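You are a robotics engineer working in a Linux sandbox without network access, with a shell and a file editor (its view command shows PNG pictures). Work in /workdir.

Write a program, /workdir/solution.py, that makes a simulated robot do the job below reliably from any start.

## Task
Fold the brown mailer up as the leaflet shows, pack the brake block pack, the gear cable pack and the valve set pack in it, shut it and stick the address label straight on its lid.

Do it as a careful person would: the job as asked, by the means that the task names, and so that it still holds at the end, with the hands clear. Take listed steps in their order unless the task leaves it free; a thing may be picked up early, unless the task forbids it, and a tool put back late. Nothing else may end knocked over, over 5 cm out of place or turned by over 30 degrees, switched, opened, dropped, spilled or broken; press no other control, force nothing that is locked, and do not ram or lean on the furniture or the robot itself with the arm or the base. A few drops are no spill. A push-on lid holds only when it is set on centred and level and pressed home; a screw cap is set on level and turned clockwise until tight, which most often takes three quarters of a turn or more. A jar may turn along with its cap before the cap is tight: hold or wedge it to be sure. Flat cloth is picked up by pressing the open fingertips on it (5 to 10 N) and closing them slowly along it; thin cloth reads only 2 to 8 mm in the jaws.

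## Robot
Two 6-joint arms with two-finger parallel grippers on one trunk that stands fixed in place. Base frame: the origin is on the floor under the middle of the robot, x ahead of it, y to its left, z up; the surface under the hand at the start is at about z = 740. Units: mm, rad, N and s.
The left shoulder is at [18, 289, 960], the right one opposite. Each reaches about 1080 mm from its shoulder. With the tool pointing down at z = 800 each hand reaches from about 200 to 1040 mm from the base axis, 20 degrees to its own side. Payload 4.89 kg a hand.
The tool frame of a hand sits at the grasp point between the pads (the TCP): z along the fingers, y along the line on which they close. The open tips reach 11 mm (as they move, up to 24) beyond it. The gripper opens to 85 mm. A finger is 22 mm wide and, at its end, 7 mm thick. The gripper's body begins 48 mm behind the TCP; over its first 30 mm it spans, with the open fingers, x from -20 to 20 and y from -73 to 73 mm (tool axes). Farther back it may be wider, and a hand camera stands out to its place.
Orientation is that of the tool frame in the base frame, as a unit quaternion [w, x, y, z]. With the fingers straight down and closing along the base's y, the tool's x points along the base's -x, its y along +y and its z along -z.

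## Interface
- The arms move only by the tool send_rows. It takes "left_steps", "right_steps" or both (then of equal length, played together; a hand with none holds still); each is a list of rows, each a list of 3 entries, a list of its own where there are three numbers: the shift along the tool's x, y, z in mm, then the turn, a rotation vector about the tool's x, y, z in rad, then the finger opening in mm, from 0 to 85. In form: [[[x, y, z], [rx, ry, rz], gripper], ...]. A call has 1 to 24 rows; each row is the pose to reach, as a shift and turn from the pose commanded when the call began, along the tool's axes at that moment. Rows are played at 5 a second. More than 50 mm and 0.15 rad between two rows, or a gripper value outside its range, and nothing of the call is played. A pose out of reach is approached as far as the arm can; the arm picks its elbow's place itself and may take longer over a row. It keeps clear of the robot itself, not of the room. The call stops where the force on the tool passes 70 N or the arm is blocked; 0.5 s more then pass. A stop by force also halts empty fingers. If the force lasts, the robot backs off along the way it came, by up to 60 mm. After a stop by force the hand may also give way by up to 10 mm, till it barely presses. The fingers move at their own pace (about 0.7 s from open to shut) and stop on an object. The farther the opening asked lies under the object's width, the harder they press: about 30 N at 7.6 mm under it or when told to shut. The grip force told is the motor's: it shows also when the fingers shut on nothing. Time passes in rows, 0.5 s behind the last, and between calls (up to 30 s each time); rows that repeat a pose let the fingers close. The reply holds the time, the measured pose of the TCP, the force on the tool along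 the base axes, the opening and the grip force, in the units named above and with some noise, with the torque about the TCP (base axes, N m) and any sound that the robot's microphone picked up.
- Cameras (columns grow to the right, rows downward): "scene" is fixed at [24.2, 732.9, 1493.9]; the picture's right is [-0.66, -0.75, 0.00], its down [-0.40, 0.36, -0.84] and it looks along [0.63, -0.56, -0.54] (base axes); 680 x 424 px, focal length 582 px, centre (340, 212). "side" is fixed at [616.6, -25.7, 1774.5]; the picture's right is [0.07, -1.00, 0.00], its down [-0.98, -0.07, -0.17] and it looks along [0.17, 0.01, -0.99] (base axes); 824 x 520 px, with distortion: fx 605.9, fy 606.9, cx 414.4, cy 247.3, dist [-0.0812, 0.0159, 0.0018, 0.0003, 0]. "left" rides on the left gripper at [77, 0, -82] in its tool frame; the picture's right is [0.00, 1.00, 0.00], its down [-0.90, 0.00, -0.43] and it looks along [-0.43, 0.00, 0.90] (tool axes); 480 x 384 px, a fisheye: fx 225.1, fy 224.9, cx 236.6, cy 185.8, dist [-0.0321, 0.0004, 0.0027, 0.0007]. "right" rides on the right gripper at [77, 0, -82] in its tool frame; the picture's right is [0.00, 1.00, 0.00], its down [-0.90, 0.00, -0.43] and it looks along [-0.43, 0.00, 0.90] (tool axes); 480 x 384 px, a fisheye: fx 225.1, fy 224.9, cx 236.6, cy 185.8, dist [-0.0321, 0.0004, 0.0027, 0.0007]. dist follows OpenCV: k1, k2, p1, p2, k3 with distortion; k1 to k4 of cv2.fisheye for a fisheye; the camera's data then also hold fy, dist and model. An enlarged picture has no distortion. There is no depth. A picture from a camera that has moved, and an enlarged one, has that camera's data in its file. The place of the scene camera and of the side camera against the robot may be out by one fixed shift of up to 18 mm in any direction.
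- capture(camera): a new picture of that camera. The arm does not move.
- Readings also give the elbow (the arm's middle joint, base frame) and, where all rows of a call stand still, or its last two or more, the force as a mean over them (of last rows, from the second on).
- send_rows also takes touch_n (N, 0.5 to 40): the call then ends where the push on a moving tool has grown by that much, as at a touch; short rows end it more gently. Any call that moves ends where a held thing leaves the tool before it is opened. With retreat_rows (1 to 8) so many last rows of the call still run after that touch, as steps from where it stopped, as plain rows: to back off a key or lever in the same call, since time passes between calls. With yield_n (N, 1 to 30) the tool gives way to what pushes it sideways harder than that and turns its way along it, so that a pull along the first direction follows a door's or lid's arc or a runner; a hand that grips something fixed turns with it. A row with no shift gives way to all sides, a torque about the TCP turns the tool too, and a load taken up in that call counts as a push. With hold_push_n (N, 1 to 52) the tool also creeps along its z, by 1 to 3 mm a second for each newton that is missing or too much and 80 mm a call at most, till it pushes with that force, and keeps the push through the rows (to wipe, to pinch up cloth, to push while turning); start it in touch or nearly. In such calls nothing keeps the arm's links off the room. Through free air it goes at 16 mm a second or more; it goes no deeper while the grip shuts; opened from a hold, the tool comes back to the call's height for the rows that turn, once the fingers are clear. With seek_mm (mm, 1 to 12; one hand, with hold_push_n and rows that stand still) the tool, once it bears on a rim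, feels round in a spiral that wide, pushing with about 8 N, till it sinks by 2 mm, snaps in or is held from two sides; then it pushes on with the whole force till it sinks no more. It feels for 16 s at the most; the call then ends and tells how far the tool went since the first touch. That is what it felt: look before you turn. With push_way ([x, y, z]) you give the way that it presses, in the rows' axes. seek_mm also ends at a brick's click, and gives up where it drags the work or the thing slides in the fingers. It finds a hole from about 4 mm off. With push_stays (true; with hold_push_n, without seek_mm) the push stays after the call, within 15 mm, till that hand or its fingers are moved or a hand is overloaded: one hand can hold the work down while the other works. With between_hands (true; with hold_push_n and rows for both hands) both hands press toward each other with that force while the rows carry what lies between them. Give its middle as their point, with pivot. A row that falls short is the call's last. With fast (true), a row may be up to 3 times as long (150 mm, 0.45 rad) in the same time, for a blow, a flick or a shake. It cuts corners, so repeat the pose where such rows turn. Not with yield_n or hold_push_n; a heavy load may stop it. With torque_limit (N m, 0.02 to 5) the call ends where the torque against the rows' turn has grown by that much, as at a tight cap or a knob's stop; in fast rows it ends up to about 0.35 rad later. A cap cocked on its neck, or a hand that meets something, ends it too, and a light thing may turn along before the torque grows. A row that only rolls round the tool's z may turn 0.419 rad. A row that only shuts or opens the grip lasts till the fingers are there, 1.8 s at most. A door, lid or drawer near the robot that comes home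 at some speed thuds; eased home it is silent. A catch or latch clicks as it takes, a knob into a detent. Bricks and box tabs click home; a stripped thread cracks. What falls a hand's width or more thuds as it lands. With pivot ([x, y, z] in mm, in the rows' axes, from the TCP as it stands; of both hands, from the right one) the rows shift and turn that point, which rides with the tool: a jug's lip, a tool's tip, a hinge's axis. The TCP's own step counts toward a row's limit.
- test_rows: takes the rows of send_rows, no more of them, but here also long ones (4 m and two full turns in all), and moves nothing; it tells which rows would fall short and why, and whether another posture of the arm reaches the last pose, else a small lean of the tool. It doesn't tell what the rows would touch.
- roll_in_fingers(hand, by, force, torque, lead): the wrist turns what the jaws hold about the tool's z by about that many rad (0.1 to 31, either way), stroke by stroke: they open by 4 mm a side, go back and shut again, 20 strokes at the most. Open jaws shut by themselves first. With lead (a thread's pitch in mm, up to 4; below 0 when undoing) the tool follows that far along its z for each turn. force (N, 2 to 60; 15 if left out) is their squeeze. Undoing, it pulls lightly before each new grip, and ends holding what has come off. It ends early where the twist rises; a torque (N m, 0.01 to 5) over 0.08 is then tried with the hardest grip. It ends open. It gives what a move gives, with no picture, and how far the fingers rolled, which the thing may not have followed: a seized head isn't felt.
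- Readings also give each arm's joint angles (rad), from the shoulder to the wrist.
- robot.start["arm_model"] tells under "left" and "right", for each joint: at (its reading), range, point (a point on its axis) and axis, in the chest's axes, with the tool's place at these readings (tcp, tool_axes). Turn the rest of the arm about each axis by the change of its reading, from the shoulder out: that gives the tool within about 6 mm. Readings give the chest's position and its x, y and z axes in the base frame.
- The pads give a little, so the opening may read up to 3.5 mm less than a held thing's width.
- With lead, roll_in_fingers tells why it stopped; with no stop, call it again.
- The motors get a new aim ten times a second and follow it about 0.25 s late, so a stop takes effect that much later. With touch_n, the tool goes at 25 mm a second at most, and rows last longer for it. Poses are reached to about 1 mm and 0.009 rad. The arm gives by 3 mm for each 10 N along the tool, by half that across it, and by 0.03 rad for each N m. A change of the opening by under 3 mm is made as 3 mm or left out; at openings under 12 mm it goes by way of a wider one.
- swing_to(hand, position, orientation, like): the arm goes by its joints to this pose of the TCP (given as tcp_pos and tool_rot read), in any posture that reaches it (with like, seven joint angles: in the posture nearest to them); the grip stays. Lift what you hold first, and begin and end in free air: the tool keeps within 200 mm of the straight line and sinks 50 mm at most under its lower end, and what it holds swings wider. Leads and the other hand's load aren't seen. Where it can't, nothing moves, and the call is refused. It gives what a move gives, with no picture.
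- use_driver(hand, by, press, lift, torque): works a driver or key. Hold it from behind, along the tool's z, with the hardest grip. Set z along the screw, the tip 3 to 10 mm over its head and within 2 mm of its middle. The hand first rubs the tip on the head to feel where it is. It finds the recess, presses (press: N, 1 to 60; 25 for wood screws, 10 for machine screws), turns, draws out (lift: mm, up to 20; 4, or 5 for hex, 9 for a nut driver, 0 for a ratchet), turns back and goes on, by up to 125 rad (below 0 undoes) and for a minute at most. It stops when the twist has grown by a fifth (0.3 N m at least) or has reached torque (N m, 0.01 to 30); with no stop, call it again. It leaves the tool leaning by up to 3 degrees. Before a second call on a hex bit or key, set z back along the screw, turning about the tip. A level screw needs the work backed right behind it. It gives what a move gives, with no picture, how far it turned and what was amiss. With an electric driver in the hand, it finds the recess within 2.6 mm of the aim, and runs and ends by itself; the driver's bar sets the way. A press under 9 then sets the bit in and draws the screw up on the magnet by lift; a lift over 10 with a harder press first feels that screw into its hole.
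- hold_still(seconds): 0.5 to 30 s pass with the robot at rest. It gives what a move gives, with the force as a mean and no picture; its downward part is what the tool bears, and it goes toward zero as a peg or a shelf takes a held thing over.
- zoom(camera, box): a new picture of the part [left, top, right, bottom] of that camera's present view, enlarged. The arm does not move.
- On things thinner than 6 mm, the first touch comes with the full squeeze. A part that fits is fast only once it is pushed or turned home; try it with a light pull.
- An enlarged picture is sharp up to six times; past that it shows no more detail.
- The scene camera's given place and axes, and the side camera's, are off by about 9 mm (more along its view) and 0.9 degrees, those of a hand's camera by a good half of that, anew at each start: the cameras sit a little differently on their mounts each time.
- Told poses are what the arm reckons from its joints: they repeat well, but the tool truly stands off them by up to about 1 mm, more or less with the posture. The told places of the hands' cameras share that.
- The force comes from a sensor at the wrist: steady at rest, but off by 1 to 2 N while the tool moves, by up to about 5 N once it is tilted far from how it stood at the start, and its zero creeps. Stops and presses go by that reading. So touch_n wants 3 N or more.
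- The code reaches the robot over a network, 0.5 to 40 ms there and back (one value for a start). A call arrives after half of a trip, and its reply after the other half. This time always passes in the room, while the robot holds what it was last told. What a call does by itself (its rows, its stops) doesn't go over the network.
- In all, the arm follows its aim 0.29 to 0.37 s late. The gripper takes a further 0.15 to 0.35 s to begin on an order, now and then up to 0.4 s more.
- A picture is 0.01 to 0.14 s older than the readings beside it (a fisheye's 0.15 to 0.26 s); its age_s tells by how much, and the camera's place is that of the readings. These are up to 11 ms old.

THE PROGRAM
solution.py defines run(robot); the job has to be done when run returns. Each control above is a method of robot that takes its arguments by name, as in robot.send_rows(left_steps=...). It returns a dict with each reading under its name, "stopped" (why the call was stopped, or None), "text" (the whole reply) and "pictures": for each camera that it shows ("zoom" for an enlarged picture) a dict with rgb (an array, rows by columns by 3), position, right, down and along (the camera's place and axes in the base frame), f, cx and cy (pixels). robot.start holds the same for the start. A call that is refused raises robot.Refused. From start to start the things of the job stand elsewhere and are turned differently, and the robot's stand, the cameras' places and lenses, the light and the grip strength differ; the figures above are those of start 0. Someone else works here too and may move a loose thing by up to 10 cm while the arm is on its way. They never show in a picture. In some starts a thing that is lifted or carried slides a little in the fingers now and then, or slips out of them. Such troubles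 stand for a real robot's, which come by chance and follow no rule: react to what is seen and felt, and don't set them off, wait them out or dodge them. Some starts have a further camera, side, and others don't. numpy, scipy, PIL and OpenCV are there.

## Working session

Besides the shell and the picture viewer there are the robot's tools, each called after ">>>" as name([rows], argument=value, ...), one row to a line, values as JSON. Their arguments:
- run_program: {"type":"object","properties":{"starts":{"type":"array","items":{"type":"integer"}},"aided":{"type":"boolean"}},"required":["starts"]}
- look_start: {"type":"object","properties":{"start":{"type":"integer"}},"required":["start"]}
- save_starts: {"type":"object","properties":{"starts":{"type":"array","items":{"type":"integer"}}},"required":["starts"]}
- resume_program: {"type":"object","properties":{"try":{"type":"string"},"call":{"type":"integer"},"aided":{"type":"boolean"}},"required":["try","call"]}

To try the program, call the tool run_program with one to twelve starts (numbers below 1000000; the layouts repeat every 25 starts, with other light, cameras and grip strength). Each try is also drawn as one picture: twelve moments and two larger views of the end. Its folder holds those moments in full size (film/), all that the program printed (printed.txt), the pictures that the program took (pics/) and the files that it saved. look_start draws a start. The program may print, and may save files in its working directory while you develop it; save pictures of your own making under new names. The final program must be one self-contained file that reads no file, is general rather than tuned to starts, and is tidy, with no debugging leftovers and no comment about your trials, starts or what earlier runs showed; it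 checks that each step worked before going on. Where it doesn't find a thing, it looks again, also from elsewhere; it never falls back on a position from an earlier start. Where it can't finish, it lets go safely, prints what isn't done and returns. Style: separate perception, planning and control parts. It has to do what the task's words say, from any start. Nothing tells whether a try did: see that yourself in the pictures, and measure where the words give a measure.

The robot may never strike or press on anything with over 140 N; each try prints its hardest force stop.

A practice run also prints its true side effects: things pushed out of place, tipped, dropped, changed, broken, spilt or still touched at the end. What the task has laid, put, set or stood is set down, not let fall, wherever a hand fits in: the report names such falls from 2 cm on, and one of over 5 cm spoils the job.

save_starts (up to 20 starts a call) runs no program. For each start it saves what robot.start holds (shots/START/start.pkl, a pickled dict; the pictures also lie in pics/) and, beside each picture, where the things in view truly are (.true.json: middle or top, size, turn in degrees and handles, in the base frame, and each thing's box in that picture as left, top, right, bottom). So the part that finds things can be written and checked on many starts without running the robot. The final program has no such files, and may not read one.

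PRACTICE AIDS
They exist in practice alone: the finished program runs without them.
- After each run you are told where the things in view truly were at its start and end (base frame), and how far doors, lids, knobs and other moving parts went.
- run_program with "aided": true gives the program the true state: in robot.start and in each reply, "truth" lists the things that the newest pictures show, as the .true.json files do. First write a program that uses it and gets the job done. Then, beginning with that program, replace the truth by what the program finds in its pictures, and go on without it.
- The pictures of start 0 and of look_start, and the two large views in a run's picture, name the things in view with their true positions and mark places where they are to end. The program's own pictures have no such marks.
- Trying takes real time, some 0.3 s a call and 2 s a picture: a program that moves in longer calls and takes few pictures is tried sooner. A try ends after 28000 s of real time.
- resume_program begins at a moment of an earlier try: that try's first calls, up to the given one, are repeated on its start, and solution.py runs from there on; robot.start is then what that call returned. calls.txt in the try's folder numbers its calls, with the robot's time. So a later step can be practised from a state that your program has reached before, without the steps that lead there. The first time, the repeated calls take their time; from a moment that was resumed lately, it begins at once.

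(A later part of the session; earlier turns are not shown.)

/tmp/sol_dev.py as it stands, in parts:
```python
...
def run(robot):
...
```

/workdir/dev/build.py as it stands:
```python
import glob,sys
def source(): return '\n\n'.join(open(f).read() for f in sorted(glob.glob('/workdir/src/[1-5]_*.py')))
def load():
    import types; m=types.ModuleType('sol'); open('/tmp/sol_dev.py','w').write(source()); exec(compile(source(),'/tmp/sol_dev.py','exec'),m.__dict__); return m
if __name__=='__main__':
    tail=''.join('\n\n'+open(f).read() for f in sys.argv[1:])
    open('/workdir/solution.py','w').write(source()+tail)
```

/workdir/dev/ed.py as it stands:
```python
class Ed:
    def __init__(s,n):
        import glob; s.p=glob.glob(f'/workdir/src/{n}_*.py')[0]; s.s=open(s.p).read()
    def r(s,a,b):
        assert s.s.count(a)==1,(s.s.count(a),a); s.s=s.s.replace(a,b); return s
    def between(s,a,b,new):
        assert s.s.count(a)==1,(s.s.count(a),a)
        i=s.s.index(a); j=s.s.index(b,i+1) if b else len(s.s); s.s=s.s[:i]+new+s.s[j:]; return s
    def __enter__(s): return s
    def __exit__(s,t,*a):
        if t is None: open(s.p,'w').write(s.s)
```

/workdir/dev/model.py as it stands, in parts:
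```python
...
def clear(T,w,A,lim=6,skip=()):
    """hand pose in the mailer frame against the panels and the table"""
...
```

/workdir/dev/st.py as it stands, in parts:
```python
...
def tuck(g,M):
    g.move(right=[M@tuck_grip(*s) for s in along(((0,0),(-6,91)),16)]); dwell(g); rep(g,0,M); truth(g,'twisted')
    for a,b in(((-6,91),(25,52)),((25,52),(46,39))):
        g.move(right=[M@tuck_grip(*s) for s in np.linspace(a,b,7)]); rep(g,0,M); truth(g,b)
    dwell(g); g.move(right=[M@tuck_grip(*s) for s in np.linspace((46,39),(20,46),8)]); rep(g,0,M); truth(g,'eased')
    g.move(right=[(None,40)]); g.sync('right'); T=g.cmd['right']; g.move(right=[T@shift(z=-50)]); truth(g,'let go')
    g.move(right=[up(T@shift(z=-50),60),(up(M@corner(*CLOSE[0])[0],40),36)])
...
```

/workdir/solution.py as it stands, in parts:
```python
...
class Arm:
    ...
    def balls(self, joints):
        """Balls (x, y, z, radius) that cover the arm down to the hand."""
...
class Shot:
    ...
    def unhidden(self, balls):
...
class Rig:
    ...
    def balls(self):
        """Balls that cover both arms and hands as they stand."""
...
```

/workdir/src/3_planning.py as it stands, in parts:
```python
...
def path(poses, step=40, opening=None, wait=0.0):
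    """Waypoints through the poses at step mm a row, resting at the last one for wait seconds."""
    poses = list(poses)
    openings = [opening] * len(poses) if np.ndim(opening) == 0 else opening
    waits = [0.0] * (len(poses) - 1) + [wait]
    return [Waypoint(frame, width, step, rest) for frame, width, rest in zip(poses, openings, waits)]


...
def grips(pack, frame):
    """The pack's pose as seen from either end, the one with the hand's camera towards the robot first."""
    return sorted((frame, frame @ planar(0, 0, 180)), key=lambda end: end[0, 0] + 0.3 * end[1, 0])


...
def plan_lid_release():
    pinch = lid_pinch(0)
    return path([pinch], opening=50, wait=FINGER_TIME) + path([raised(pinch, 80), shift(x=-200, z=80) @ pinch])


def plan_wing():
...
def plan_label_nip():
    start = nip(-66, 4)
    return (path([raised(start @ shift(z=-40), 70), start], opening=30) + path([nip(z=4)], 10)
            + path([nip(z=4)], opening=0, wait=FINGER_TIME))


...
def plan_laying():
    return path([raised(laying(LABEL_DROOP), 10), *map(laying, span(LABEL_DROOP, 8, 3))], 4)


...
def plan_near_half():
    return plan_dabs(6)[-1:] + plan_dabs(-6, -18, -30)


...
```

```bash
cd /workdir && export OMP_NUM_THREADS=1; grep -n "def unhidden" -A12 src/*.py; python3 - <<'E'
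import sys; sys.path.insert(0,'dev')
from ed import Ed
with Ed(3) as e:
    e.r('''def grips(pack, frame):
    """The pack's pose''','''def grips(frame):
    """A pack's pose''')
    e.r("def plan_wing():\n",'def plan_wing():\n    """Push the right wing round to the front of the upright lid."""\n')
    e.r("def plan_lid_release():\n",'def plan_lid_release():\n    """The left jaws let the upright lid go and leave over it."""\n')
    e.r("def plan_label_nip():\n",'def plan_label_nip():\n    """Ends with the jaws shut on the label\'s free end."""\n')
    e.r("def plan_laying():\n",'def plan_laying():\n    """Set the label\'s far end on the lid, and lower the jaws about it."""\n')
    e.r("def plan_near_half():\n",'def plan_near_half():\n    """Lift off the label\'s middle, and press the rest of it down."""\n')
with Ed(5) as e:
    e.r("grips(pack, found)","grips(found)"); e.r("grips(pack, frame)","grips(frame)")
    for name,doc in {
      'def steps(self):':'The steps in the order of the leaflet, each with its name.',
      'def bring_to_edge(self):':'Drag the flat mailer to where its front overhangs the table, first shoving packs out of its way.',
      'def close_side(self, side):':'Roll a side over its ears, until its tabs are heard to click into the base.',
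      'def put_in(self, pack):':'Take a pack from the table and set it down in its place in the box.',
      'def is_in(self, pack):':'Whether the pack is seen to lie in the box.',
      'def pack_all(self):':'Slide the box back onto the table and put the packs in, fetching again one that is lost on the way.',
      'def fold_lid(self):':'Stand the lid upright, and fold its wings and its tuck.',
      'def stick_label(self):':'Lay the label on the lid with the left hand, and press it down with the right one.',
      }.items():
        e.r(f'    {name}\n',f'    {name}\n        """{doc}"""\n')
    e.r('def run(robot):\n','def run(robot):\n    """Do the steps one by one. Where one cannot be finished, say what is left and take the hands clear."""\n')
E
python3 dev/lint.py; grep -n "grips(" src/*.py dev/*.py | head
```

```text
src/2_perception.py:42:    def unhidden(self, balls):
src/2_perception.py-43-        seen = np.ones(self.size, np.uint8)
src/2_perception.py-44-        if self.fisheye is not None:
src/2_perception.py-45-            rows, columns = np.indices(self.size)
src/2_perception.py-46-            seen[np.hypot(columns - self.centre[0], rows - self.centre[1]) > self.focal[0]] = 0
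src/2_perception.py-47-        local = apply(inverse(self.frame), balls[:, :3])
src/2_perception.py-48-        ring = np.array([(*sin_cos(angle), 0) for angle in range(0, 360, 30)])
src/2_perception.py-49-        for ball, (x, y, z) in zip(balls, local):
src/2_perception.py-50-            distance = np.linalg.norm((x, y, z))
src/2_perception.py-51-            if z > 0 and distance > ball[3] + 15:
src/2_perception.py-52-                radius = (ball[3] + 3) / np.sqrt(1 - (ball[3] / distance) ** 2)
src/2_perception.py-53-                rim = radius * ring @ axes(ball[:3] - self.frame[:3, 3], self.frame[:3, 0] + 0.01).T
src/2_perception.py-54-                cv2.fillPoly(seen, [np.clip(self.project(ball[:3] + rim), -3000, 3000).astype(np.int32)], 0)
unused ['numpy', 'run']
long [] lines 2155
no doc ['__init__', 'unhidden']
src/3_planning.py:356:def grips(frame):
src/5_job.py:258:        return found is not None and any(np.less(apart(before, end), (20, 12)).all() for end in grips(found))
src/5_job.py:436:        return next((end for end in grips(frame)
dev/good_083.py:1019:def grips(pack, frame):
dev/good_083.py:1748:        return found is not None and min(self.room.length(before, end) for end in grips(pack, found)) < 25
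dev/good_083.py:1911:        return next((end for end in grips(pack, frame)
```

```bash
cd /workdir && cat src/2_perception.py
```

```text
# ======================================================================================
# Perception: from pictures to poses and fold angles
# ======================================================================================
# A thing is first searched for on a grid, by the colours under its points. Then its
# outline is fitted to the edges in the pictures.

Fit = namedtuple('Fit', 'values support')

CARD_CONTRAST = 0.45
CELL = 4
WHOLE_TABLE = (560, 1100, -700, 700)
# How far a thing may be off along x, y and z, and turned about them.
ON_TABLE = (30, 30, 0, 0, 0, 15)
IN_JAWS = (8, 8, 2, 3, 0, 10)


class Shot:
    """A white-balanced picture, its camera, and which of its pixels the robot does not hide."""

    def __init__(self, camera, picture, mount, balls):
        self.camera = camera
        self.told = pose(picture['position'], axes(picture['along'], np.array(picture['right'])))
        self.frame = self.told @ mount
        self.focal = np.array([picture['f'], picture.get('fy', picture['f'])])
        self.centre = np.array([picture['cx'], picture['cy']])
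        self.fisheye = picture['dist'] if picture.get('model') == 'fisheye' else None
        rgb = np.asarray(picture['rgb'], np.float32)
        self.size = rgb.shape[:2]
        self.seen = self.unhidden(balls)
        self.rgb = self.balanced(rgb)
        self.hue, self.saturation, _ = cv2.split(cv2.cvtColor(cv2.blur(self.rgb, (2, 2)), cv2.COLOR_RGB2HSV))

    def project(self, points, frame=None):
        local = apply(inverse(self.frame if frame is None else frame), points)
        if self.fisheye is None:
            return self.centre + self.focal * local[..., :2] / np.maximum(local[..., 2:], 1)
        radius = np.maximum(np.linalg.norm(local[..., :2], axis=-1, keepdims=True), 1e-9)
        angle = np.arctan2(radius, local[..., 2:])
        bent = angle * np.polyval([*self.fisheye[::-1], 1], np.minimum(angle, 1.4) ** 2)
        return self.centre + self.focal * local[..., :2] * bent / radius

    def unhidden(self, balls):
        seen = np.ones(self.size, np.uint8)
        if self.fisheye is not None:
            rows, columns = np.indices(self.size)
            seen[np.hypot(columns - self.centre[0], rows - self.centre[1]) > self.focal[0]] = 0
        local = apply(inverse(self.frame), balls[:, :3])
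        ring = np.array([(*sin_cos(angle), 0) for angle in range(0, 360, 30)])
        for ball, (x, y, z) in zip(balls, local):
            distance = np.linalg.norm((x, y, z))
            if z > 0 and distance > ball[3] + 15:
                radius = (ball[3] + 3) / np.sqrt(1 - (ball[3] / distance) ** 2)
                rim = radius * ring @ axes(ball[:3] - self.frame[:3, 3], self.frame[:3, 0] + 0.01).T
                cv2.fillPoly(seen, [np.clip(self.project(ball[:3] + rim), -3000, 3000).astype(np.int32)], 0)
        return seen > 0

    def balanced(self, rgb):
        """The picture scaled so that the bright greys, mostly the table, come out as 1."""
        pixels = rgb[self.seen] + 1
        greys = pixels[pixels.max(axis=1) < 1.35 * pixels.min(axis=1)]
        greys = greys if len(greys) > 500 else pixels
        brightness = greys.sum(axis=1)
        return rgb / np.median(greys[brightness >= np.percentile(brightness, 60)], axis=0)

    @staticmethod
    def sample(image, pixels):
        pixels = pixels.astype(np.float32)
        return cv2.remap(image.astype(np.float32), pixels[..., 0], pixels[..., 1], cv2.INTER_LINEAR)

    def cover(self, solids, frame=None):
        """The pixels that the solids take up."""
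        mask = np.zeros(self.size, np.uint8)
        for place, slab in solids:
            low, high = np.clip(self.project(apply(place, slab.rims), frame), -2000, 2000)
            for layer in np.linspace(low, high, int(slab.thickness / 1.5) + 1):
                cv2.fillPoly(mask, [np.rint(layer * 8).astype(np.int32)], 1, shift=3)
        return mask > 0

    def coloured(self, hue, within, saturation):
        return ((np.abs((self.hue - hue + 180) % 360 - 180) < within) & (self.saturation > saturation)
                & (self.rgb.max(axis=2) > 0.08))

    def pack_colour(self, pack):
        return self.coloured(pack.hue, 10, 0.47) if pack.hue < 90 else self.coloured(pack.hue, 18, 0.36)


class Look(namedtuple('Look', 'shot tone purity vote usable')):
    """A shot as it shows one thing.

    tone is higher on the thing than round it, and so is purity, which shadows leave alone;
    vote is 1 where a pixel looks like the thing, -1 where it does not and 0 where it can't
    be told; usable marks where edges may be sought.
    """


def card_look(shot, wood=np.False_):
    """wood marks pixels as brown as the card, among which no edges are sought."""
    packs = np.any([shot.pack_colour(pack) for pack in PACKS], axis=0).astype(np.uint8)
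    usable = shot.seen & ~(cv2.dilate(cv2.morphologyEx(packs, cv2.MORPH_OPEN, np.ones((2, 2))), np.ones((7, 7))) > 0)
    vote = np.where(shot.coloured(32, 16, 0.2), 1.0, -1.0) * usable
    red, _, blue = cv2.split(shot.rgb)
    return Look(shot, red - blue, (red - blue) / (red + 0.05), vote, usable & ~wood)


def pack_look(shot, pack):
    """The tone is the pack's own colour, with grey and the brown of the card taken out."""
    red, green, blue = cv2.split(shot.rgb)
    if pack.hue < 90:
        tone = (green - blue) - 0.5 * (red - blue)
    else:
        tone = blue - red if pack.hue < 300 else (red - green) - (green - blue)
    colour = cv2.morphologyEx(shot.pack_colour(pack).astype(np.uint8), cv2.MORPH_CLOSE, np.ones((5, 5)))
    for patch in cv2.findContours(colour, cv2.RETR_EXTERNAL, cv2.CHAIN_APPROX_SIMPLE)[0]:
        if cv2.contourArea(patch) > 0.4 * cv2.contourArea(cv2.convexHull(patch)):
            cv2.fillConvexPoly(colour, cv2.convexHull(patch), 1)
    return Look(shot, tone, tone, np.where(colour, 1.0, -1.0) * shot.seen, shot.seen)


def label_look(shot):
    white = shot.rgb.min(axis=2)
    grey = np.ptp(cv2.blur(shot.rgb, (3, 3)), axis=2) < 0.05 + 0.25 * white
    return Look(shot, white, white, np.clip((white - 0.4) * 5, -1, 1) * (shot.seen & grey), shot.seen)


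def search(looks, groups, area, yaws):
    """The pose on the table at which the groups (points, weight) get the most votes, and their mean vote."""
    points = np.vstack([group for group, _ in groups])
    weights = np.concatenate([np.full(len(group), weight) / len(group) for group, weight in groups])
    heights = np.round(points[:, 2] / 6) * 6
    pad = int(np.linalg.norm(points[:, :2], axis=1).max() / CELL) + 1
    xs, ys = (np.arange(low - pad * CELL, high + pad * CELL, CELL) for low, high in (area[:2], area[2:]))
    layers = {}
    for height in set(heights):
        grid = np.stack(np.meshgrid(xs, ys, [TABLE + height], indexing='ij'), axis=-1)[:, :, 0]
        votes = np.array([look.shot.sample(look.vote, look.shot.project(grid)) for look in looks])
        layers[height] = votes.sum(axis=0) / np.maximum(np.abs(votes).sum(axis=0), 1)
    rows, columns = len(xs) - 2 * pad, len(ys) - 2 * pad
    best = (-np.inf, None)
    for yaw in yaws:
        cells = np.rint(apply(planar(0, 0, yaw), points)[:, :2] / CELL).astype(int) + pad
        score = np.zeros((rows, columns), np.float32)
        for (i, j), height, weight in zip(cells, heights, weights):
            score += weight * layers[height][i:i + rows, j:j + columns]
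        _, top, _, (j, i) = cv2.minMaxLoc(score)
        if top > best[0]:
            best = (top, planar(xs[i + pad], ys[j + pad], yaw, TABLE))
    return best[1], best[0] / np.abs(weights).sum()


def around(thing, reach=130):
    x, y = thing[:2, 3]
    return x - reach, x + reach, y - reach, y + reach


def grid_on(slab, spacing, inner, outer):
    """Points on a slab's top that lie between two distances outside its outline."""
    low, high = slab.corners.min(axis=0) - max(outer, 0), slab.corners.max(axis=0) + max(outer, 0)
    points = np.array([(x, y, slab.thickness) for x in span(low[0] + 3, high[0] - 3, spacing)
                       for y in span(low[1] + 3, high[1] - 3, spacing)])
    distance = slab.distance(points)
    return points[(distance > inner) & (distance < outer)]


def outline(shot, solids, frame):
    """Which rim points of the solids lie on their joint outline, with pixels and outward normals."""
    cover = shot.cover(solids, frame)
    indices, pixels, normals, first = [], [], [], 0
    for place, slab in solids:
        rims = shot.project(apply(place, slab.rims), frame)
        ahead = np.roll(rims[0], -1, axis=0) - rims[0]
        normal = ahead[:, ::-1] * (1, -1) / (np.linalg.norm(ahead, axis=1, keepdims=True) + 1e-9)
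        normal *= np.sign((normal * (rims[0] - rims[0].mean(axis=0))).sum())
        count = rims.shape[1]
        outer = (((rims[1] - rims[0]) * normal).sum(axis=1) > 0) * count + np.arange(count)
        indices.append(first + outer)
        pixels.append(rims.reshape(-1, 2)[outer])
        normals.append(normal)
        first += 2 * count
    indices, pixels, normals = map(np.concatenate, (indices, pixels, normals))
    across = shot.sample(cover, pixels[:, None] + normals[:, None] * np.array([-3, 1.8, 4])[:, None])
    keep = (across[:, 0] > 0.9) & (across[:, 1:] < 0.3).all(axis=1)
    return indices[keep], pixels[keep], normals[keep]


def edge_offsets(look, pixels, normals, reach, contrast):
    """How far along each normal the tone drops: NaN where it does not, inf where that can't be seen."""
    if not len(pixels):
        return np.zeros(0)
    steps = np.arange(-reach - 2.5, reach + 2.6, 0.5)
    line = pixels[:, None] + normals[:, None] * steps[:, None]

    def sides(image):
        means = np.lib.stride_tricks.sliding_window_view(look.shot.sample(image, line), 4, axis=1).mean(axis=2)
        return means[:, :-5], means[:, 5:]

    drop, (inside, outside), places = np.subtract(*sides(look.tone)), sides(look.purity), steps[4:-4]
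    clear = (drop > 0.015) & (inside - outside > contrast * inside) & (inside > 0.025)
    best = np.clip((drop * clear / (1 + (places / reach) ** 2)).argmax(axis=1), 1, len(places) - 2)
    before, peak, after = (drop[np.arange(len(best)), best + k] for k in (-1, 0, 1))
    offsets = places[best] + np.clip(0.25 * (after - before) / np.maximum(2 * peak - before - after, 1e-6), -0.5, 0.5)
    offsets[~clear[np.arange(len(best)), best]] = np.nan
    alike = np.isnan(offsets) & (look.shot.sample(look.vote, line).min(axis=1) > 0.5)
    offsets[alike | (look.shot.sample(look.usable, line).min(axis=1) < 0.99)] = np.inf
    return offsets


def fit_outline(looks, model, spread, contrast, reaches=(10, 7, 4, 3)):
    """Fit the values, which start at 0 and may be off by about spread, to the edges in the looks.

    model(values) gives the solids and the cameras' poses. The support is the share of the
    visible outline that ends up on an edge.
    """
    spread = np.array(spread, float)
    values, support = np.zeros(len(spread)), 0.0
    for reach in reaches:
        solids, frames = model(values)
        marks, visible = [], 0
        for look, frame in zip(looks, frames):
            indices, pixels, normals = outline(look.shot, solids, frame)
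            offsets = edge_offsets(look, pixels, normals, reach, contrast)
            found = np.isfinite(offsets)
            visible += np.count_nonzero(~np.isinf(offsets))
            marks.append((indices[found], pixels[found] + normals[found] * offsets[found, None], normals[found]))

        def misses(trial):
            trial_solids, trial_frames = model(trial)
            points = solid_points(trial_solids)
            return np.concatenate([((edges - look.shot.project(points[chosen], place)) * across).sum(axis=1)
                                   for look, place, (chosen, edges, across) in zip(looks, trial_frames, marks)])

        miss = misses(values)
        if len(miss) < 12:
            return Fit(values, 0.0)
        slopes = np.column_stack([(miss - misses(values + 0.01 * step)) * 100 if step.any() else 0 * miss
                                  for step in np.diag(spread)])
        prior, step = values / np.maximum(spread, 1e-9), np.zeros(len(spread))
        for scale in np.geomspace(reach / 2, 0.6, 6):
            weighted = slopes.T / (1 + ((miss - slopes @ step) / scale) ** 2) ** 2
            step = np.linalg.solve(weighted @ slopes + 4 * np.eye(len(spread)), weighted @ miss - 4 * prior)
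        values = values + step * spread
        support = np.count_nonzero(np.abs(miss - slopes @ step) < 1.5) / visible
    return Fit(values, support)


def nudge(values):
    """The pose for a shift and a rotation vector (degrees)."""
    return pose(values[:3], cv2.Rodrigues(np.radians(values[3:6]))[0])


def fit_thing(looks, frame, slab, spread, contrast):
    """A slab's pose near the frame, and the support for it."""
    cameras = [look.shot.frame for look in looks]
    fit = fit_outline(looks, lambda values: ([(frame @ nudge(values), slab)], cameras), spread, contrast)
    return frame @ nudge(fit.values), fit.support


def fit_label(look, frame, spread):
    """The label's pose near the frame, or None. Its print has edges too, so the barcode picks the right fit."""
    def tone(place, points):
        return look.shot.sample(look.tone, look.shot.project(apply(place, points))[None]).mean()

    bars = grid_on(BARCODE, 2, -np.inf, 0)
    paper = np.array([(x, y, 0) for x in range(-16, 17, 4) for y in (-35, -12, -9)])
    fits = [fit_thing([look], frame @ shift(y=y), LABEL, spread, 0.3) for y in (0, -8, 8)]
    scores = [1 - tone(place, bars) / (tone(place, paper) + 0.01) + 0.1 * support for place, support in fits]
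    frame, support = fits[np.argmax(scores)]
    return frame if max(scores) > 0.17 and support > 0.25 else None


class Eyes:
    """Finds the things in shots. Each method gives None where it does not see its thing."""

    def __init__(self):
        self.mounts = {}
        self.wood = []

    def shot(self, camera, picture, balls):
        return Shot(camera, picture, self.mounts.get(camera, np.eye(4)), balls)

    def calibrate(self, shots, mailer):
        """Learn how the hands' cameras really sit, from several views of the flat mailer."""
        def mounts(values):
            return {hand: nudge(part) for hand, part in zip(HANDS, values[6:].reshape(2, 6))}

        def model(values):
            cameras = [shot.told @ mounts(values)[shot.camera] for shot in shots]
            return mailer_solids(mailer @ nudge(values), {}), cameras

        spread = ON_TABLE + 2 * (8, 8, 8, 1, 1, 1)
        fit = fit_outline([card_look(shot) for shot in shots], model, spread, CARD_CONTRAST, (12, 10, 7, 4, 3, 3))
        if fit.support < 0.75:
            return None
        self.mounts = mounts(fit.values)
        for shot in shots:
            shot.frame = shot.told @ self.mounts[shot.camera]
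        return mailer @ nudge(fit.values)

    @staticmethod
    def search_mailer(looks, folds, area, yaws):
        frames = panel_frames(folds)
        points = np.vstack([apply(frames[name], grid_on(panel.slab, 26, -np.inf, -2))
                            for name, panel in PANELS.items()])
        return search(looks, [(points, 1)], area, yaws)

    def flat_mailer(self, shots):
        """The rough pose of the flat mailer, wherever it lies."""
        sheet = Slab(rectangle(-280, 280, -170, 330), CARD)
        points = grid_on(sheet, 24, -np.inf, 0)
        distance = np.min([panel.slab.distance(points) for panel in PANELS.values()], axis=0)
        groups = [(points[distance < -2], 1), (points[(distance > 10) & (distance < 50)], -0.7)]
        mailer, score = search([card_look(shot) for shot in shots], groups, WHOLE_TABLE, range(0, 360, 4))
        return mailer if score > 0.5 else None

    def mailer(self, shots, near, guesses, loose):
        """The mailer's pose and folds, from the first guess at its folds unless another suits clearly better."""
        before = mailer_solids(near, guesses[0])
        looks = [card_look(shot, shot.cover(self.wood) & ~shot.cover(before)) for shot in shots]
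        cameras = [shot.frame for shot in shots]

        def votes(mailer, folds):
            return sum(look.vote[look.shot.cover(mailer_solids(mailer, folds))].sum() for look in looks)

        def refine(mailer, folds):
            def state(values):
                bent = {name: folds.get(name, 0) + change for name, change in zip(loose, values[6:])}
                bent['base'] = bent['back wall'] if folds.get('base') else 0
                return mailer @ nudge(values), {**folds, **bent}

            fit = fit_outline(looks, lambda values: (mailer_solids(*state(values)), cameras),
                              ON_TABLE + tuple(loose.values()), CARD_CONTRAST)
            return fit.support, *state(fit.values)

        def likeliest(starts):
            fits = [refine(start, folds) for start, folds in zip(starts, guesses)]
            return fits[np.argmax([votes(*fit[1:]) + 150 * (fit is fits[0]) for fit in fits])]

        best = likeliest([near] * len(guesses))
        if best[0] < 0.75:
            yaws = yaw_of(near) + np.arange(-45, 46, 3)
            farther = likeliest(self.search_mailer(looks, folds, around(near), yaws)[0] for folds in guesses)
            best = max(best, farther, key=lambda fit: votes(*fit[1:]))
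        return best[1:] if best[0] > 0.6 else None

    def pack(self, shots, pack, area=WHOLE_TABLE, floor=0.0):
        looks = [pack_look(shot, pack) for shot in shots]
        top, ring = (grid_on(pack.slab, *rule) + (0, 0, floor) for rule in ((9, -np.inf, -2), (14, 6, 20)))
        frame, score = search(looks, [(top, 2), (ring, -1)], area, range(0, 180, 6))
        if score < 0.3:
            return None
        frame, support = fit_thing(looks, raised(frame, floor), pack.slab, ON_TABLE, 0.5)
        return frame if support > 0.4 else None

    def stands(self, shots):
        """Dark patches on the left hand's side that may be the foot of the label's stand, the likeliest first."""
        looks = [label_look(shot) for shot in shots]
        dark, ring = (grid_on(STAND_FOOT[1], *rule) for rule in ((8, -np.inf, -2), (20, 25, 50)))
        patches = [search(looks, [(dark, -1), (ring, 0.7)], (*WHOLE_TABLE[:2], y, y + 200), range(0, 180, 30))
                   for y in range(-100, WHOLE_TABLE[3], 200)]
        return [patch for patch, score in sorted(patches, key=lambda option: -option[1]) if score > 0.3]

    def label_on_stand(self, shots, stand):
        """The white label over the dark foot of its stand, which lies towards the label's top."""
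        look, (place, foot), lift = label_look(*shots), STAND_FOOT, (0, 0, LABEL_HEIGHT)
        dark, ring = (apply(place, grid_on(foot, *rule)) + lift for rule in ((8, -np.inf, -2), (20, 25, 50)))
        white = grid_on(LABEL, 8, -np.inf, -2) + lift

        def turned(yaw):
            camera = apply(inverse(planar(*stand[:2, 3], yaw, TABLE) @ shift(y=-place[1, 3])), look.shot.frame[:3, 3])
            through = dark + (camera - dark) * (LABEL_HEIGHT - dark[:, 2:]) / (camera[2] - dark[:, 2:])
            groups = [(white, 1), (dark[LABEL.distance(through) > 2], -1), (ring, 0.5)]
            return search([look], groups, around(stand, 70), [yaw])

        frame, score = max(map(turned, range(0, 360, 6)), key=lambda option: option[1])
        return fit_label(look, raised(frame, LABEL_HEIGHT), ON_TABLE) if score > 0.55 else None

    def label_near(self, shots, frame, spread):
        """The label on or over the lid."""
        looks = [label_look(shot) for shot in shots]
        fits = [fit_thing(looks, frame @ planar(0, 0, yaw), LABEL, spread, 0.2) for yaw in (0, -14, 14)]
        frame, support = max(fits, key=lambda fit: fit[1] + 0.1 * (fit is fits[0]))
        white = max(look.vote[look.shot.cover([(frame, LABEL)])].mean() for look in looks)
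        return frame if support > 0.5 and white > 0.3 else None
```

```bash
cd /workdir && export OMP_NUM_THREADS=1; python3 - <<'E'
import sys; sys.path.insert(0,'dev')
from ed import Ed
with Ed(2) as e:
    e.r("    def unhidden(self, balls):\n",'    def unhidden(self, balls):\n        """The pixels that lie in the lens\'s circle and are not covered by the balls."""\n')
E
python3 dev/lint.py; python3 dev/build.py; cp solution.py dev/plain_w12a.py; python3 dev/build.py dev/tail_shadow.py
```

```text
unused ['numpy', 'run']
long [] lines 2156
no doc ['__init__']
```

>>> run_program(starts=[110,111,112,114,115,117,119,121,122,123,124], aided=true)

```text
start 110: the program ran to its end; ended at 868 s after 378 calls; force stops 0; side effects: none; picture: runs/098_start110/film.png
truly, at the start (base frame, mm): brown mailer middle [730.0, -57.0, 741.0], turned -85.0 degrees; brake block pack middle [825.0, -310.0, 749.0], turned 62.0 degrees; brown mailer inside top [734.0, -56.0, 743.0], turned -85.0 degrees; gear cable pack middle [671.0, -333.0, 748.0], turned 121.0 degrees; valve set pack middle [762.0, -469.0, 748.0], turned -23.0 degrees; address label middle [905.0, 187.0, 800.0], turned -90.0 degrees; brown mailer left front ear middle [638.0, 49.0, 741.0], turned to -0.0 degrees (shut 90.0, open 0.0); brown mailer front wall middle [647.0, -64.0, 741.0], turned to 0.0 degrees (shut 90.0, open 0.0); brown mailer right inner wall middle [747.0, -244.0, 741.0], turned to 0.0 degrees (shut 90.0, open 0.0); brown mailer left outer wall middle [719.0, 66.0, 741.0], turned to -0.0 degrees (shut 90.0, open 0.0); brown mailer left wall top middle [716.0, 99.0, 741.0], turned to 0.0 degrees (shut 90.0, open 0.0); brown mailer left inner wall middle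 [713.0, 131.0, 741.0], turned to 0.0 degrees (shut 90.0, open 0.0); brown mailer right wall top middle [744.0, -212.0, 741.0], turned to 0.0 degrees (shut 90.0, open 0.0); brown mailer right front ear middle [658.0, -177.0, 741.0], turned to -0.0 degrees (shut 90.0, open 0.0); brown mailer left back ear middle [802.0, 64.0, 741.0], turned to 0.0 degrees (shut 90.0, open 0.0); brown mailer right outer wall middle [741.0, -179.0, 741.0], turned to -0.0 degrees (shut 90.0, open 0.0)
truly, at the end (base frame, mm): brown mailer middle [652.0, -31.0, 741.0], turned -90.0 degrees; brake block pack middle [657.0, 17.0, 752.0], turned -1.0 degrees; brown mailer inside top [656.0, -31.0, 743.0], turned -90.0 degrees; gear cable pack middle [659.0, -76.0, 751.0], turned 179.0 degrees; valve set pack middle [659.0, -27.0, 751.0], turned 0.0 degrees; address label middle [651.0, -47.0, 800.0], turned -90.0 degrees; brown mailer right wall top middle [652.0, -121.0, 800.0], turned to 93.4 degrees (shut 90.0, open 0.0); brown mailer left wall top middle [652.0, 59.0, 800.0], turned to 92.9 degrees (shut 90.0, open 0.0); brown mailer right outer wall middle [652.0, -124.0, 771.0], turned to 89.5 degrees (shut 90.0, open 0.0); brown mailer right front ear middle [621.0, -121.0, 770.0], turned to 89.5 degrees (shut 90.0, open 0.0); brown mailer left outer wall middle [652.0, 63.0, 771.0], turned to 89.5 degrees (shut 90.0, open 0.0); brown mailer left front ear middle [622.0, 59.0, 770.0], turned to 89.5 degrees (shut 90.0, open 0.0); brown mailer right lid wing middle [653.0, -113.0, 777.0], turned to 89.9 degrees (shut 90.0, open 0.0); brown mailer right inner wall middle [652.0, -117.0, 771.0], turned to 85.9 degrees (shut 90.0, open 0.0); brown mailer left lid wing middle [653.0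, 51.0, 777.0], turned to 89.7 degrees (shut 90.0, open 0.0); brown mailer left inner wall middle [652.0, 56.0, 771.0], turned to 86.4 degrees (shut 90.0, open 0.0)
truly, parts that move: brown mailer left front ear turns from 90 (shut) to 0 (open) degrees: -0 at the start, -76 to 155.4 on the way, 89.5 at the end; brown mailer front wall turns from 90 (shut) to 0 (open) degrees: 0 at the start, 0 to 160.4 on the way, 89.3 at the end; brown mailer right inner wall turns from 90 (shut) to 0 (open) degrees: 0 at the start, 0 to 99.5 on the way, 85.9 at the end; brown mailer left outer wall turns from 90 (shut) to 0 (open) degrees: -0 at the start, -0 to 90.4 on the way, 89.5 at the end; brown mailer left wall top turns from 90 (shut) to 0 (open) degrees: 0 at the start, -0.7 to 99.6 on the way, 92.9 at the end; brown mailer left inner wall turns from 90 (shut) to 0 (open) degrees: 0 at the start, 0 to 100.1 on the way, 86.4 at the end; brown mailer right wall top turns from 90 (shut) to 0 (open) degrees: 0 at the start, 0 to 99.4 on the way, 93.4 at the end; brown mailer right front ear turns from 90 (shut) to 0 (open) degrees: -0 at the start, -76 to 155.3 on the way, 89.5 at the end
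[0] find the; [40] bring the; [54] fold front; [82] fold back; [112] fold the; [144] fold side; [215] put packs; [299] fold the; [339] shut the; [354] stick label; The mailer is folded, packed, shut and labelled.
[378] t=867 end

start 111: the program ran to its end; ended at 927 s after 420 calls; force stops 0; side effects: none; picture: runs/098_start111/film.png
truly, at the start (base frame, mm): brown mailer middle [704.0, -12.0, 741.0], turned -100.0 degrees; brake block pack middle [746.0, -355.0, 749.0], turned -107.0 degrees; brown mailer inside top [708.0, -13.0, 743.0], turned -100.0 degrees; gear cable pack middle [893.0, -333.0, 748.0], turned -37.0 degrees; valve set pack middle [802.0, -233.0, 748.0], turned 27.0 degrees; address label middle [769.0, 255.0, 800.0], turned -95.0 degrees; brown mailer left front ear middle [643.0, 114.0, 741.0], turned to -0.0 degrees (shut 90.0, open 0.0); brown mailer front wall middle [622.0, 3.0, 741.0], turned to 0.0 degrees (shut 90.0, open 0.0); brown mailer right inner wall middle [671.0, -197.0, 741.0], turned to 0.0 degrees (shut 90.0, open 0.0); brown mailer left outer wall middle [726.0, 109.0, 741.0], turned to -0.0 degrees (shut 90.0, open 0.0); brown mailer right wall top middle [677.0, -165.0, 741.0], turned to 0.0 degrees (shut 90.0, open 0.0); brown mailer left wall top middle [731.0, 142.0, 741.0], turned to 0.0 degrees (shut 90.0, open 0.0); brown mailer left inner wall middle [737.0, 173.0, 741.0], turned to 0.0 degrees (shut 90.0, open 0.0); brown mailer right outer wall middle [683.0, -133.0, 741.0], turned to -0.0 degrees (shut 90.0, open 0.0); brown mailer right front ear middle [603.0, -109.0, 741.0], turned to -0.0 degrees (shut 90.0, open 0.0); brown mailer right back ear middle [765.0, -138.0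, 741.0], turned to 0.0 degrees (shut 90.0, open 0.0)
truly, at the end (base frame, mm): brown mailer middle [652.0, 1.0, 741.0], turned -90.0 degrees; brake block pack middle [658.0, 50.0, 752.0], turned 180.0 degrees; brown mailer inside top [656.0, 1.0, 743.0], turned -90.0 degrees; gear cable pack middle [657.0, -44.0, 751.0], turned 0.0 degrees; valve set pack middle [657.0, 5.0, 751.0], turned 0.0 degrees; address label middle [649.0, -16.0, 800.0], turned -90.0 degrees; brown mailer right wall top middle [652.0, -89.0, 800.0], turned to 94.3 degrees (shut 90.0, open 0.0); brown mailer left wall top middle [652.0, 91.0, 800.0], turned to 93.0 degrees (shut 90.0, open 0.0); brown mailer right outer wall middle [652.0, -92.0, 771.0], turned to 89.6 degrees (shut 90.0, open 0.0); brown mailer left outer wall middle [652.0, 95.0, 771.0], turned to 89.5 degrees (shut 90.0, open 0.0); brown mailer right front ear middle [621.0, -89.0, 770.0], turned to 89.5 degrees (shut 90.0, open 0.0); brown mailer left front ear middle [621.0, 91.0, 770.0], turned to 89.5 degrees (shut 90.0, open 0.0); brown mailer right lid wing middle [653.0, -81.0, 777.0], turned to 89.0 degrees (shut 90.0, open 0.0); brown mailer left lid wing middle [653.0, 83.0, 777.0], turned to 91.4 degrees (shut 90.0, open 0.0); brown mailer right inner wall middle [652.0, -85.0, 771.0], turned to 85.0 degrees (shut 90.0, open 0.0); brown mailer left inner wall middle [652.0, 88.0, 771.0], turned to 86.3 degrees (shut 90.0, open 0.0)
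truly, parts that move: brown mailer left front ear turns from 90 (shut) to 0 (open) degrees: -0 at the start, -76.9 to 155.4 on the way, 89.5 at the end; brown mailer front wall turns from 90 (shut) to 0 (open) degrees: 0 at the start, 0 to 160.7 on the way, 89.3 at the end; brown mailer right inner wall turns from 90 (shut) to 0 (open) degrees: 0 at the start, 0 to 99.6 on the way, 85 at the end; brown mailer left outer wall turns from 90 (shut) to 0 (open) degrees: -0 at the start, -0 to 90.4 on the way, 89.5 at the end; brown mailer right wall top turns from 90 (shut) to 0 (open) degrees: 0 at the start, -0.1 to 98.9 on the way, 94.3 at the end; brown mailer left wall top turns from 90 (shut) to 0 (open) degrees: 0 at the start, -0.8 to 99.6 on the way, 93 at the end; brown mailer left inner wall turns from 90 (shut) to 0 (open) degrees: 0 at the start, 0 to 103.4 on the way, 86.3 at the end; brown mailer right outer wall turns from 90 (shut) to 0 (open) degrees: -0 at the start, -0 to 90.4 on the way, 89.6 at the end
[0] find the;   [31] BAD label_on_stand NONE  
  [34] BAD label_on_stand  (-0.9 23.8 0.2) 
[43] bring the; [72] fold front; [100] fold back; [130] fold the; [162] fold side; [233] put packs; Starting a step over: stopped in row 22 (right hand): the held thing left the tool; the commanded pose is now the measured one
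  [279] BAD pack NONE  gear 
  [283] BAD pack NONE  gear 
[341] fold the; [381] shut the; [396] stick label; The mailer is folded, packed, shut and labelled.
[420] t=927 end

start 112: the program ran to its end; ended at 1015 s after 463 calls; force stops 0; side effects: none; picture: runs/098_start112/film.png
truly, at the start (base frame, mm): brown mailer middle [869.0, 8.0, 741.0], turned 67.0 degrees; brake block pack middle [756.0, -323.0, 749.0], turned -103.0 degrees; brown mailer inside top [865.0, 9.0, 743.0], turned 67.0 degrees; gear cable pack middle [922.0, -305.0, 748.0], turned 122.0 degrees; valve set pack middle [1005.0, -124.0, 748.0], turned 116.0 degrees; address label middle [781.0, 348.0, 800.0], turned -98.0 degrees; brown mailer tuck flap middle [645.0, 105.0, 741.0], turned to -0.0 degrees (shut 90.0, open 0.0); brown mailer lid middle [717.0, 73.0, 741.0], turned to -0.0 degrees (shut 90.0, open 0.0); brown mailer right lid wing middle [758.0, 169.0, 741.0], turned to 0.0 degrees (shut 90.0, open 0.0); brown mailer left lid wing middle [675.0, -21.0, 741.0], turned to 0.0 degrees (shut 90.0, open 0.0); brown mailer left inner wall middle [794.0, -165.0, 741.0], turned to 0.0 degrees (shut 90.0, open 0.0); brown mailer back wall middle [792.0, 41.0, 741.0], turned to -0.0 degrees (shut 90.0, open 0.0); brown mailer left wall top middle [807.0, -135.0, 741.0], turned to 0.0 degrees (shut 90.0, open 0.0); brown mailer right back ear middle [839.0, 145.0, 741.0], turned to 0.0 degrees (shut 90.0, open 0.0); label stand middle [812.0, 344.0, 770.0], turned -98.0 degrees; brown mailer left outer wall middle [820.0, -105.0, 741.0], turned to -0.0 degrees (shut 90.0, open 0.0)
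truly, at the end (base frame, mm): brown mailer middle [741.0, 21.0, 741.0], turned -91.0 degrees; brake block pack middle [749.0, 66.0, 752.0], turned 180.0 degrees; brown mailer inside top [745.0, 21.0, 743.0], turned -91.0 degrees; gear cable pack middle [748.0, -26.0, 751.0], turned -180.0 degrees; valve set pack middle [746.0, 22.0, 751.0], turned 179.0 degrees; address label middle [738.0, 3.0, 800.0], turned -91.0 degrees; brown mailer left wall top middle [742.0, 111.0, 800.0], turned to 92.8 degrees (shut 90.0, open 0.0); brown mailer right wall top middle [740.0, -70.0, 800.0], turned to 94.5 degrees (shut 90.0, open 0.0); label stand middle [812.0, 344.0, 770.0], turned -98.0 degrees; brown mailer left outer wall middle [742.0, 114.0, 771.0], turned to 89.5 degrees (shut 90.0, open 0.0); brown mailer left front ear middle [711.0, 111.0, 770.0], turned to 89.5 degrees (shut 90.0, open 0.0); brown mailer right outer wall middle [740.0, -73.0, 771.0], turned to 89.6 degrees (shut 90.0, open 0.0); brown mailer right front ear middle [709.0, -69.0, 770.0], turned to 89.5 degrees (shut 90.0, open 0.0); brown mailer left lid wing middle [743.0, 103.0, 777.0], turned to 90.3 degrees (shut 90.0, open 0.0); brown mailer left inner wall middle [742.0, 107.0, 771.0], turned to 86.5 degrees (shut 90.0, open 0.0); brown mailer right lid wing middle [741.0, -62.0, 777.0], turned to 89.0 degrees (shut 90.0, open 0.0)
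truly, parts that move: brown mailer tuck flap turns from 90 (shut) to 0 (open) degrees: -0 at the start, -0.6 to 115.6 on the way, 88.1 at the end; brown mailer lid turns from 90 (shut) to 0 (open) degrees: -0 at the start, -1.8 to 91.5 on the way, 91.5 at the end; brown mailer right lid wing turns from 90 (shut) to 0 (open) degrees: 0 at the start, 0 to 154.7 on the way, 89 at the end; brown mailer left lid wing turns from 90 (shut) to 0 (open) degrees: 0 at the start, 0 to 158.8 on the way, 90.3 at the end; brown mailer left inner wall turns from 90 (shut) to 0 (open) degrees: 0 at the start, 0 to 101.4 on the way, 86.5 at the end; brown mailer back wall turns from 90 (shut) to 0 (open) degrees: -0 at the start, -0 to 147.1 on the way, 91 at the end; brown mailer left wall top turns from 90 (shut) to 0 (open) degrees: 0 at the start, -0.7 to 99.6 on the way, 92.8 at the end; brown mailer right back ear turns from 90 (shut) to 0 (open) degrees: 0 at the start, -20.8 to 147.5 on the way, 89.5 at the end
[0] find the;   [31] BAD label_on_stand NONE  
  [34] BAD label_on_stand NONE  
[46] bring the; [132] fold front; [160] fold back; [190] fold the; [222] fold side; [295] put packs; [383] fold the; [424] shut the; [439] stick label; The mailer is folded, packed, shut and labelled.
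[463] t=1015 end

start 114: the program ran to its end; ended at 845 s after 370 calls; force stops 0; side effects: none; picture: runs/098_start114/film.png
truly, at the start (base frame, mm): brown mailer middle [720.0, -95.0, 741.0], turned -100.0 degrees; brake block pack middle [905.0, -358.0, 749.0], turned 39.0 degrees; brown mailer inside top [724.0, -96.0, 743.0], turned -100.0 degrees; gear cable pack middle [952.0, -487.0, 748.0], turned 58.0 degrees; valve set pack middle [734.0, -410.0, 748.0], turned 91.0 degrees; address label middle [898.0, 200.0, 800.0], turned -115.0 degrees; brown mailer right inner wall middle [687.0, -280.0, 741.0], turned to 0.0 degrees (shut 90.0, open 0.0); brown mailer right wall top middle [692.0, -249.0, 741.0], turned to 0.0 degrees (shut 90.0, open 0.0); brown mailer right front ear middle [619.0, -193.0, 741.0], turned to -0.0 degrees (shut 90.0, open 0.0); brown mailer right outer wall middle [698.0, -216.0, 741.0], turned to -0.0 degrees (shut 90.0, open 0.0); brown mailer left front ear middle [659.0, 31.0, 741.0], turned to -0.0 degrees (shut 90.0, open 0.0); brown mailer right back ear middle [781.0, -222.0, 741.0], turned to 0.0 degrees (shut 90.0, open 0.0); brown mailer left inner wall middle [753.0, 90.0, 741.0], turned to 0.0 degrees (shut 90.0, open 0.0); brown mailer left wall top middle [747.0, 58.0, 741.0], turned to 0.0 degrees (shut 90.0, open 0.0); brown mailer left outer wall middle [742.0, 26.0, 741.0], turned to -0.0 degrees (shut 90.0, open 0.0); brown mailer front wall middle [638.0, -81.0, 741.0], turned to 0.0 degrees (shut 90.0, open 0.0)
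truly, at the end (base frame, mm): brown mailer middle [655.0, -21.0, 741.0], turned -90.0 degrees; brake block pack middle [662.0, 28.0, 752.0], turned -1.0 degrees; brown mailer inside top [659.0, -21.0, 743.0], turned -90.0 degrees; gear cable pack middle [660.0, -64.0, 751.0], turned 0.0 degrees; valve set pack middle [661.0, -16.0, 751.0], turned -1.0 degrees; address label middle [654.0, -37.0, 800.0], turned -90.0 degrees; brown mailer right wall top middle [655.0, -111.0, 800.0], turned to 93.4 degrees (shut 90.0, open 0.0); brown mailer left wall top middle [655.0, 69.0, 800.0], turned to 93.1 degrees (shut 90.0, open 0.0); brown mailer right outer wall middle [655.0, -114.0, 771.0], turned to 89.5 degrees (shut 90.0, open 0.0); brown mailer right front ear middle [624.0, -111.0, 770.0], turned to 89.5 degrees (shut 90.0, open 0.0); brown mailer left outer wall middle [655.0, 73.0, 771.0], turned to 89.5 degrees (shut 90.0, open 0.0); brown mailer left front ear middle [625.0, 69.0, 770.0], turned to 89.5 degrees (shut 90.0, open 0.0); brown mailer right lid wing middle [656.0, -103.0, 777.0], turned to 89.6 degrees (shut 90.0, open 0.0); brown mailer right inner wall middle [655.0, -107.0, 771.0], turned to 85.9 degrees (shut 90.0, open 0.0); brown mailer left lid wing middle [656.0, 61.0, 777.0], turned to 91.6 degrees (shut 90.0, open 0.0); brown mailer left inner wall middle [655.0, 66.0, 771.0], turned to 86.2 degrees (shut 90.0, open 0.0)
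truly, parts that move: brown mailer right inner wall turns from 90 (shut) to 0 (open) degrees: 0 at the start, 0 to 99.7 on the way, 85.9 at the end; brown mailer right wall top turns from 90 (shut) to 0 (open) degrees: 0 at the start, 0 to 98.9 on the way, 93.4 at the end; brown mailer right front ear turns from 90 (shut) to 0 (open) degrees: -0 at the start, -76.9 to 154.5 on the way, 89.5 at the end; brown mailer right outer wall turns from 90 (shut) to 0 (open) degrees: -0 at the start, -0 to 90.4 on the way, 89.5 at the end; brown mailer left front ear turns from 90 (shut) to 0 (open) degrees: -0 at the start, -76.9 to 155.4 on the way, 89.5 at the end; brown mailer right back ear turns from 90 (shut) to 0 (open) degrees: 0 at the start, -19.6 to 149.4 on the way, 89.5 at the end; brown mailer left inner wall turns from 90 (shut) to 0 (open) degrees: 0 at the start, 0 to 101.2 on the way, 86.2 at the end; brown mailer left wall top turns from 90 (shut) to 0 (open) degrees: 0 at the start, -0.7 to 99.6 on the way, 93.1 at the end
[0] find the; [40] bring the; [54] fold front; [82] fold back; [111] fold the; [143] fold side; [215] put packs; [290] fold the; [330] shut the; [346] stick label; The mailer is folded, packed, shut and labelled.
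[370] t=844 end

start 115: the program ran to its end; ended at 923 s after 413 calls; force stops 0; side effects: none; picture: runs/098_start115/film.png
truly, at the start (base frame, mm): brown mailer middle [755.0, -42.0, 741.0], turned -94.0 degrees; brake block pack middle [650.0, -278.0, 749.0], turned -14.0 degrees; brown mailer inside top [759.0, -42.0, 743.0], turned -94.0 degrees; gear cable pack middle [863.0, -274.0, 748.0], turned 5.0 degrees; valve set pack middle [729.0, -391.0, 748.0], turned -80.0 degrees; address label middle [680.0, 295.0, 800.0], turned -69.0 degrees; brown mailer left front ear middle [680.0, 77.0, 741.0], turned to -0.0 degrees (shut 90.0, open 0.0); brown mailer left wall top middle [764.0, 114.0, 741.0], turned to 0.0 degrees (shut 90.0, open 0.0); brown mailer left inner wall middle [766.0, 146.0, 741.0], turned to 0.0 degrees (shut 90.0, open 0.0); brown mailer left outer wall middle [762.0, 81.0, 741.0], turned to -0.0 degrees (shut 90.0, open 0.0); label stand middle [710.0, 307.0, 770.0], turned -69.0 degrees; brown mailer front wall middle [671.0, -37.0, 741.0], turned to 0.0 degrees (shut 90.0, open 0.0); brown mailer left back ear middle [844.0, 66.0, 741.0], turned to 0.0 degrees (shut 90.0, open 0.0); brown mailer right inner wall middle [743.0, -230.0, 741.0], turned to 0.0 degrees (shut 90.0, open 0.0); brown mailer back wall middle [838.0, -47.0, 741.0], turned to -0.0 degrees (shut 90.0, open 0.0); brown mailer right front ear middle [665.0, -150.0, 741.0], turned to -0.0 degrees (shut 90.0, open 0.0)
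truly, at the end (base frame, mm): brown mailer middle [652.0, 0.0, 741.0], turned -91.0 degrees; brake block pack middle [660.0, 47.0, 752.0], turned -1.0 degrees; brown mailer inside top [656.0, 0.0, 743.0], turned -91.0 degrees; gear cable pack middle [659.0, -45.0, 751.0], turned -1.0 degrees; valve set pack middle [659.0, 4.0, 751.0], turned -180.0 degrees; address label middle [651.0, -17.0, 800.0], turned -90.0 degrees; brown mailer left wall top middle [653.0, 91.0, 800.0], turned to 92.7 degrees (shut 90.0, open 0.0); brown mailer right wall top middle [651.0, -90.0, 800.0], turned to 94.5 degrees (shut 90.0, open 0.0); label stand middle [710.0, 307.0, 770.0], turned -69.0 degrees; brown mailer left outer wall middle [653.0, 94.0, 771.0], turned to 89.5 degrees (shut 90.0, open 0.0); brown mailer right outer wall middle [651.0, -93.0, 771.0], turned to 89.6 degrees (shut 90.0, open 0.0); brown mailer left front ear middle [622.0, 91.0, 770.0], turned to 89.5 degrees (shut 90.0, open 0.0); brown mailer right front ear middle [621.0, -89.0, 770.0], turned to 89.5 degrees (shut 90.0, open 0.0); brown mailer left lid wing middle [654.0, 82.0, 777.0], turned to 90.0 degrees (shut 90.0, open 0.0); brown mailer right lid wing middle [652.0, -82.0, 777.0], turned to 89.6 degrees (shut 90.0, open 0.0); brown mailer left inner wall middle [653.0, 87.0, 771.0], turned to 86.6 degrees (shut 90.0, open 0.0)
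truly, parts that move: brown mailer left front ear turns from 90 (shut) to 0 (open) degrees: -0 at the start, -77.1 to 157.2 on the way, 89.5 at the end; brown mailer left wall top turns from 90 (shut) to 0 (open) degrees: 0 at the start, -0.8 to 99.6 on the way, 92.7 at the end; brown mailer left inner wall turns from 90 (shut) to 0 (open) degrees: 0 at the start, 0 to 99.8 on the way, 86.6 at the end; brown mailer left outer wall turns from 90 (shut) to 0 (open) degrees: -0 at the start, -0 to 90.4 on the way, 89.5 at the end; brown mailer front wall turns from 90 (shut) to 0 (open) degrees: 0 at the start, 0 to 160.8 on the way, 89.3 at the end; brown mailer left back ear turns from 90 (shut) to 0 (open) degrees: 0 at the start, -25.2 to 148.6 on the way, 89.5 at the end; brown mailer right inner wall turns from 90 (shut) to 0 (open) degrees: 0 at the start, 0 to 99.1 on the way, 84.8 at the end; brown mailer back wall turns from 90 (shut) to 0 (open) degrees: -0 at the start, -0 to 147.9 on the way, 91 at the end
[0] find the; [40] bring the; [98] fold front; [126] fold back; [156] fold the; [188] fold side; [261] put packs; [334] fold the; [374] shut the; [389] stick label; The mailer is folded, packed, shut and labelled.
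[413] t=923 end

start 117: the program ran to its end; ended at 858 s after 379 calls; force stops 0; side effects: none; picture: runs/098_start117/film.png
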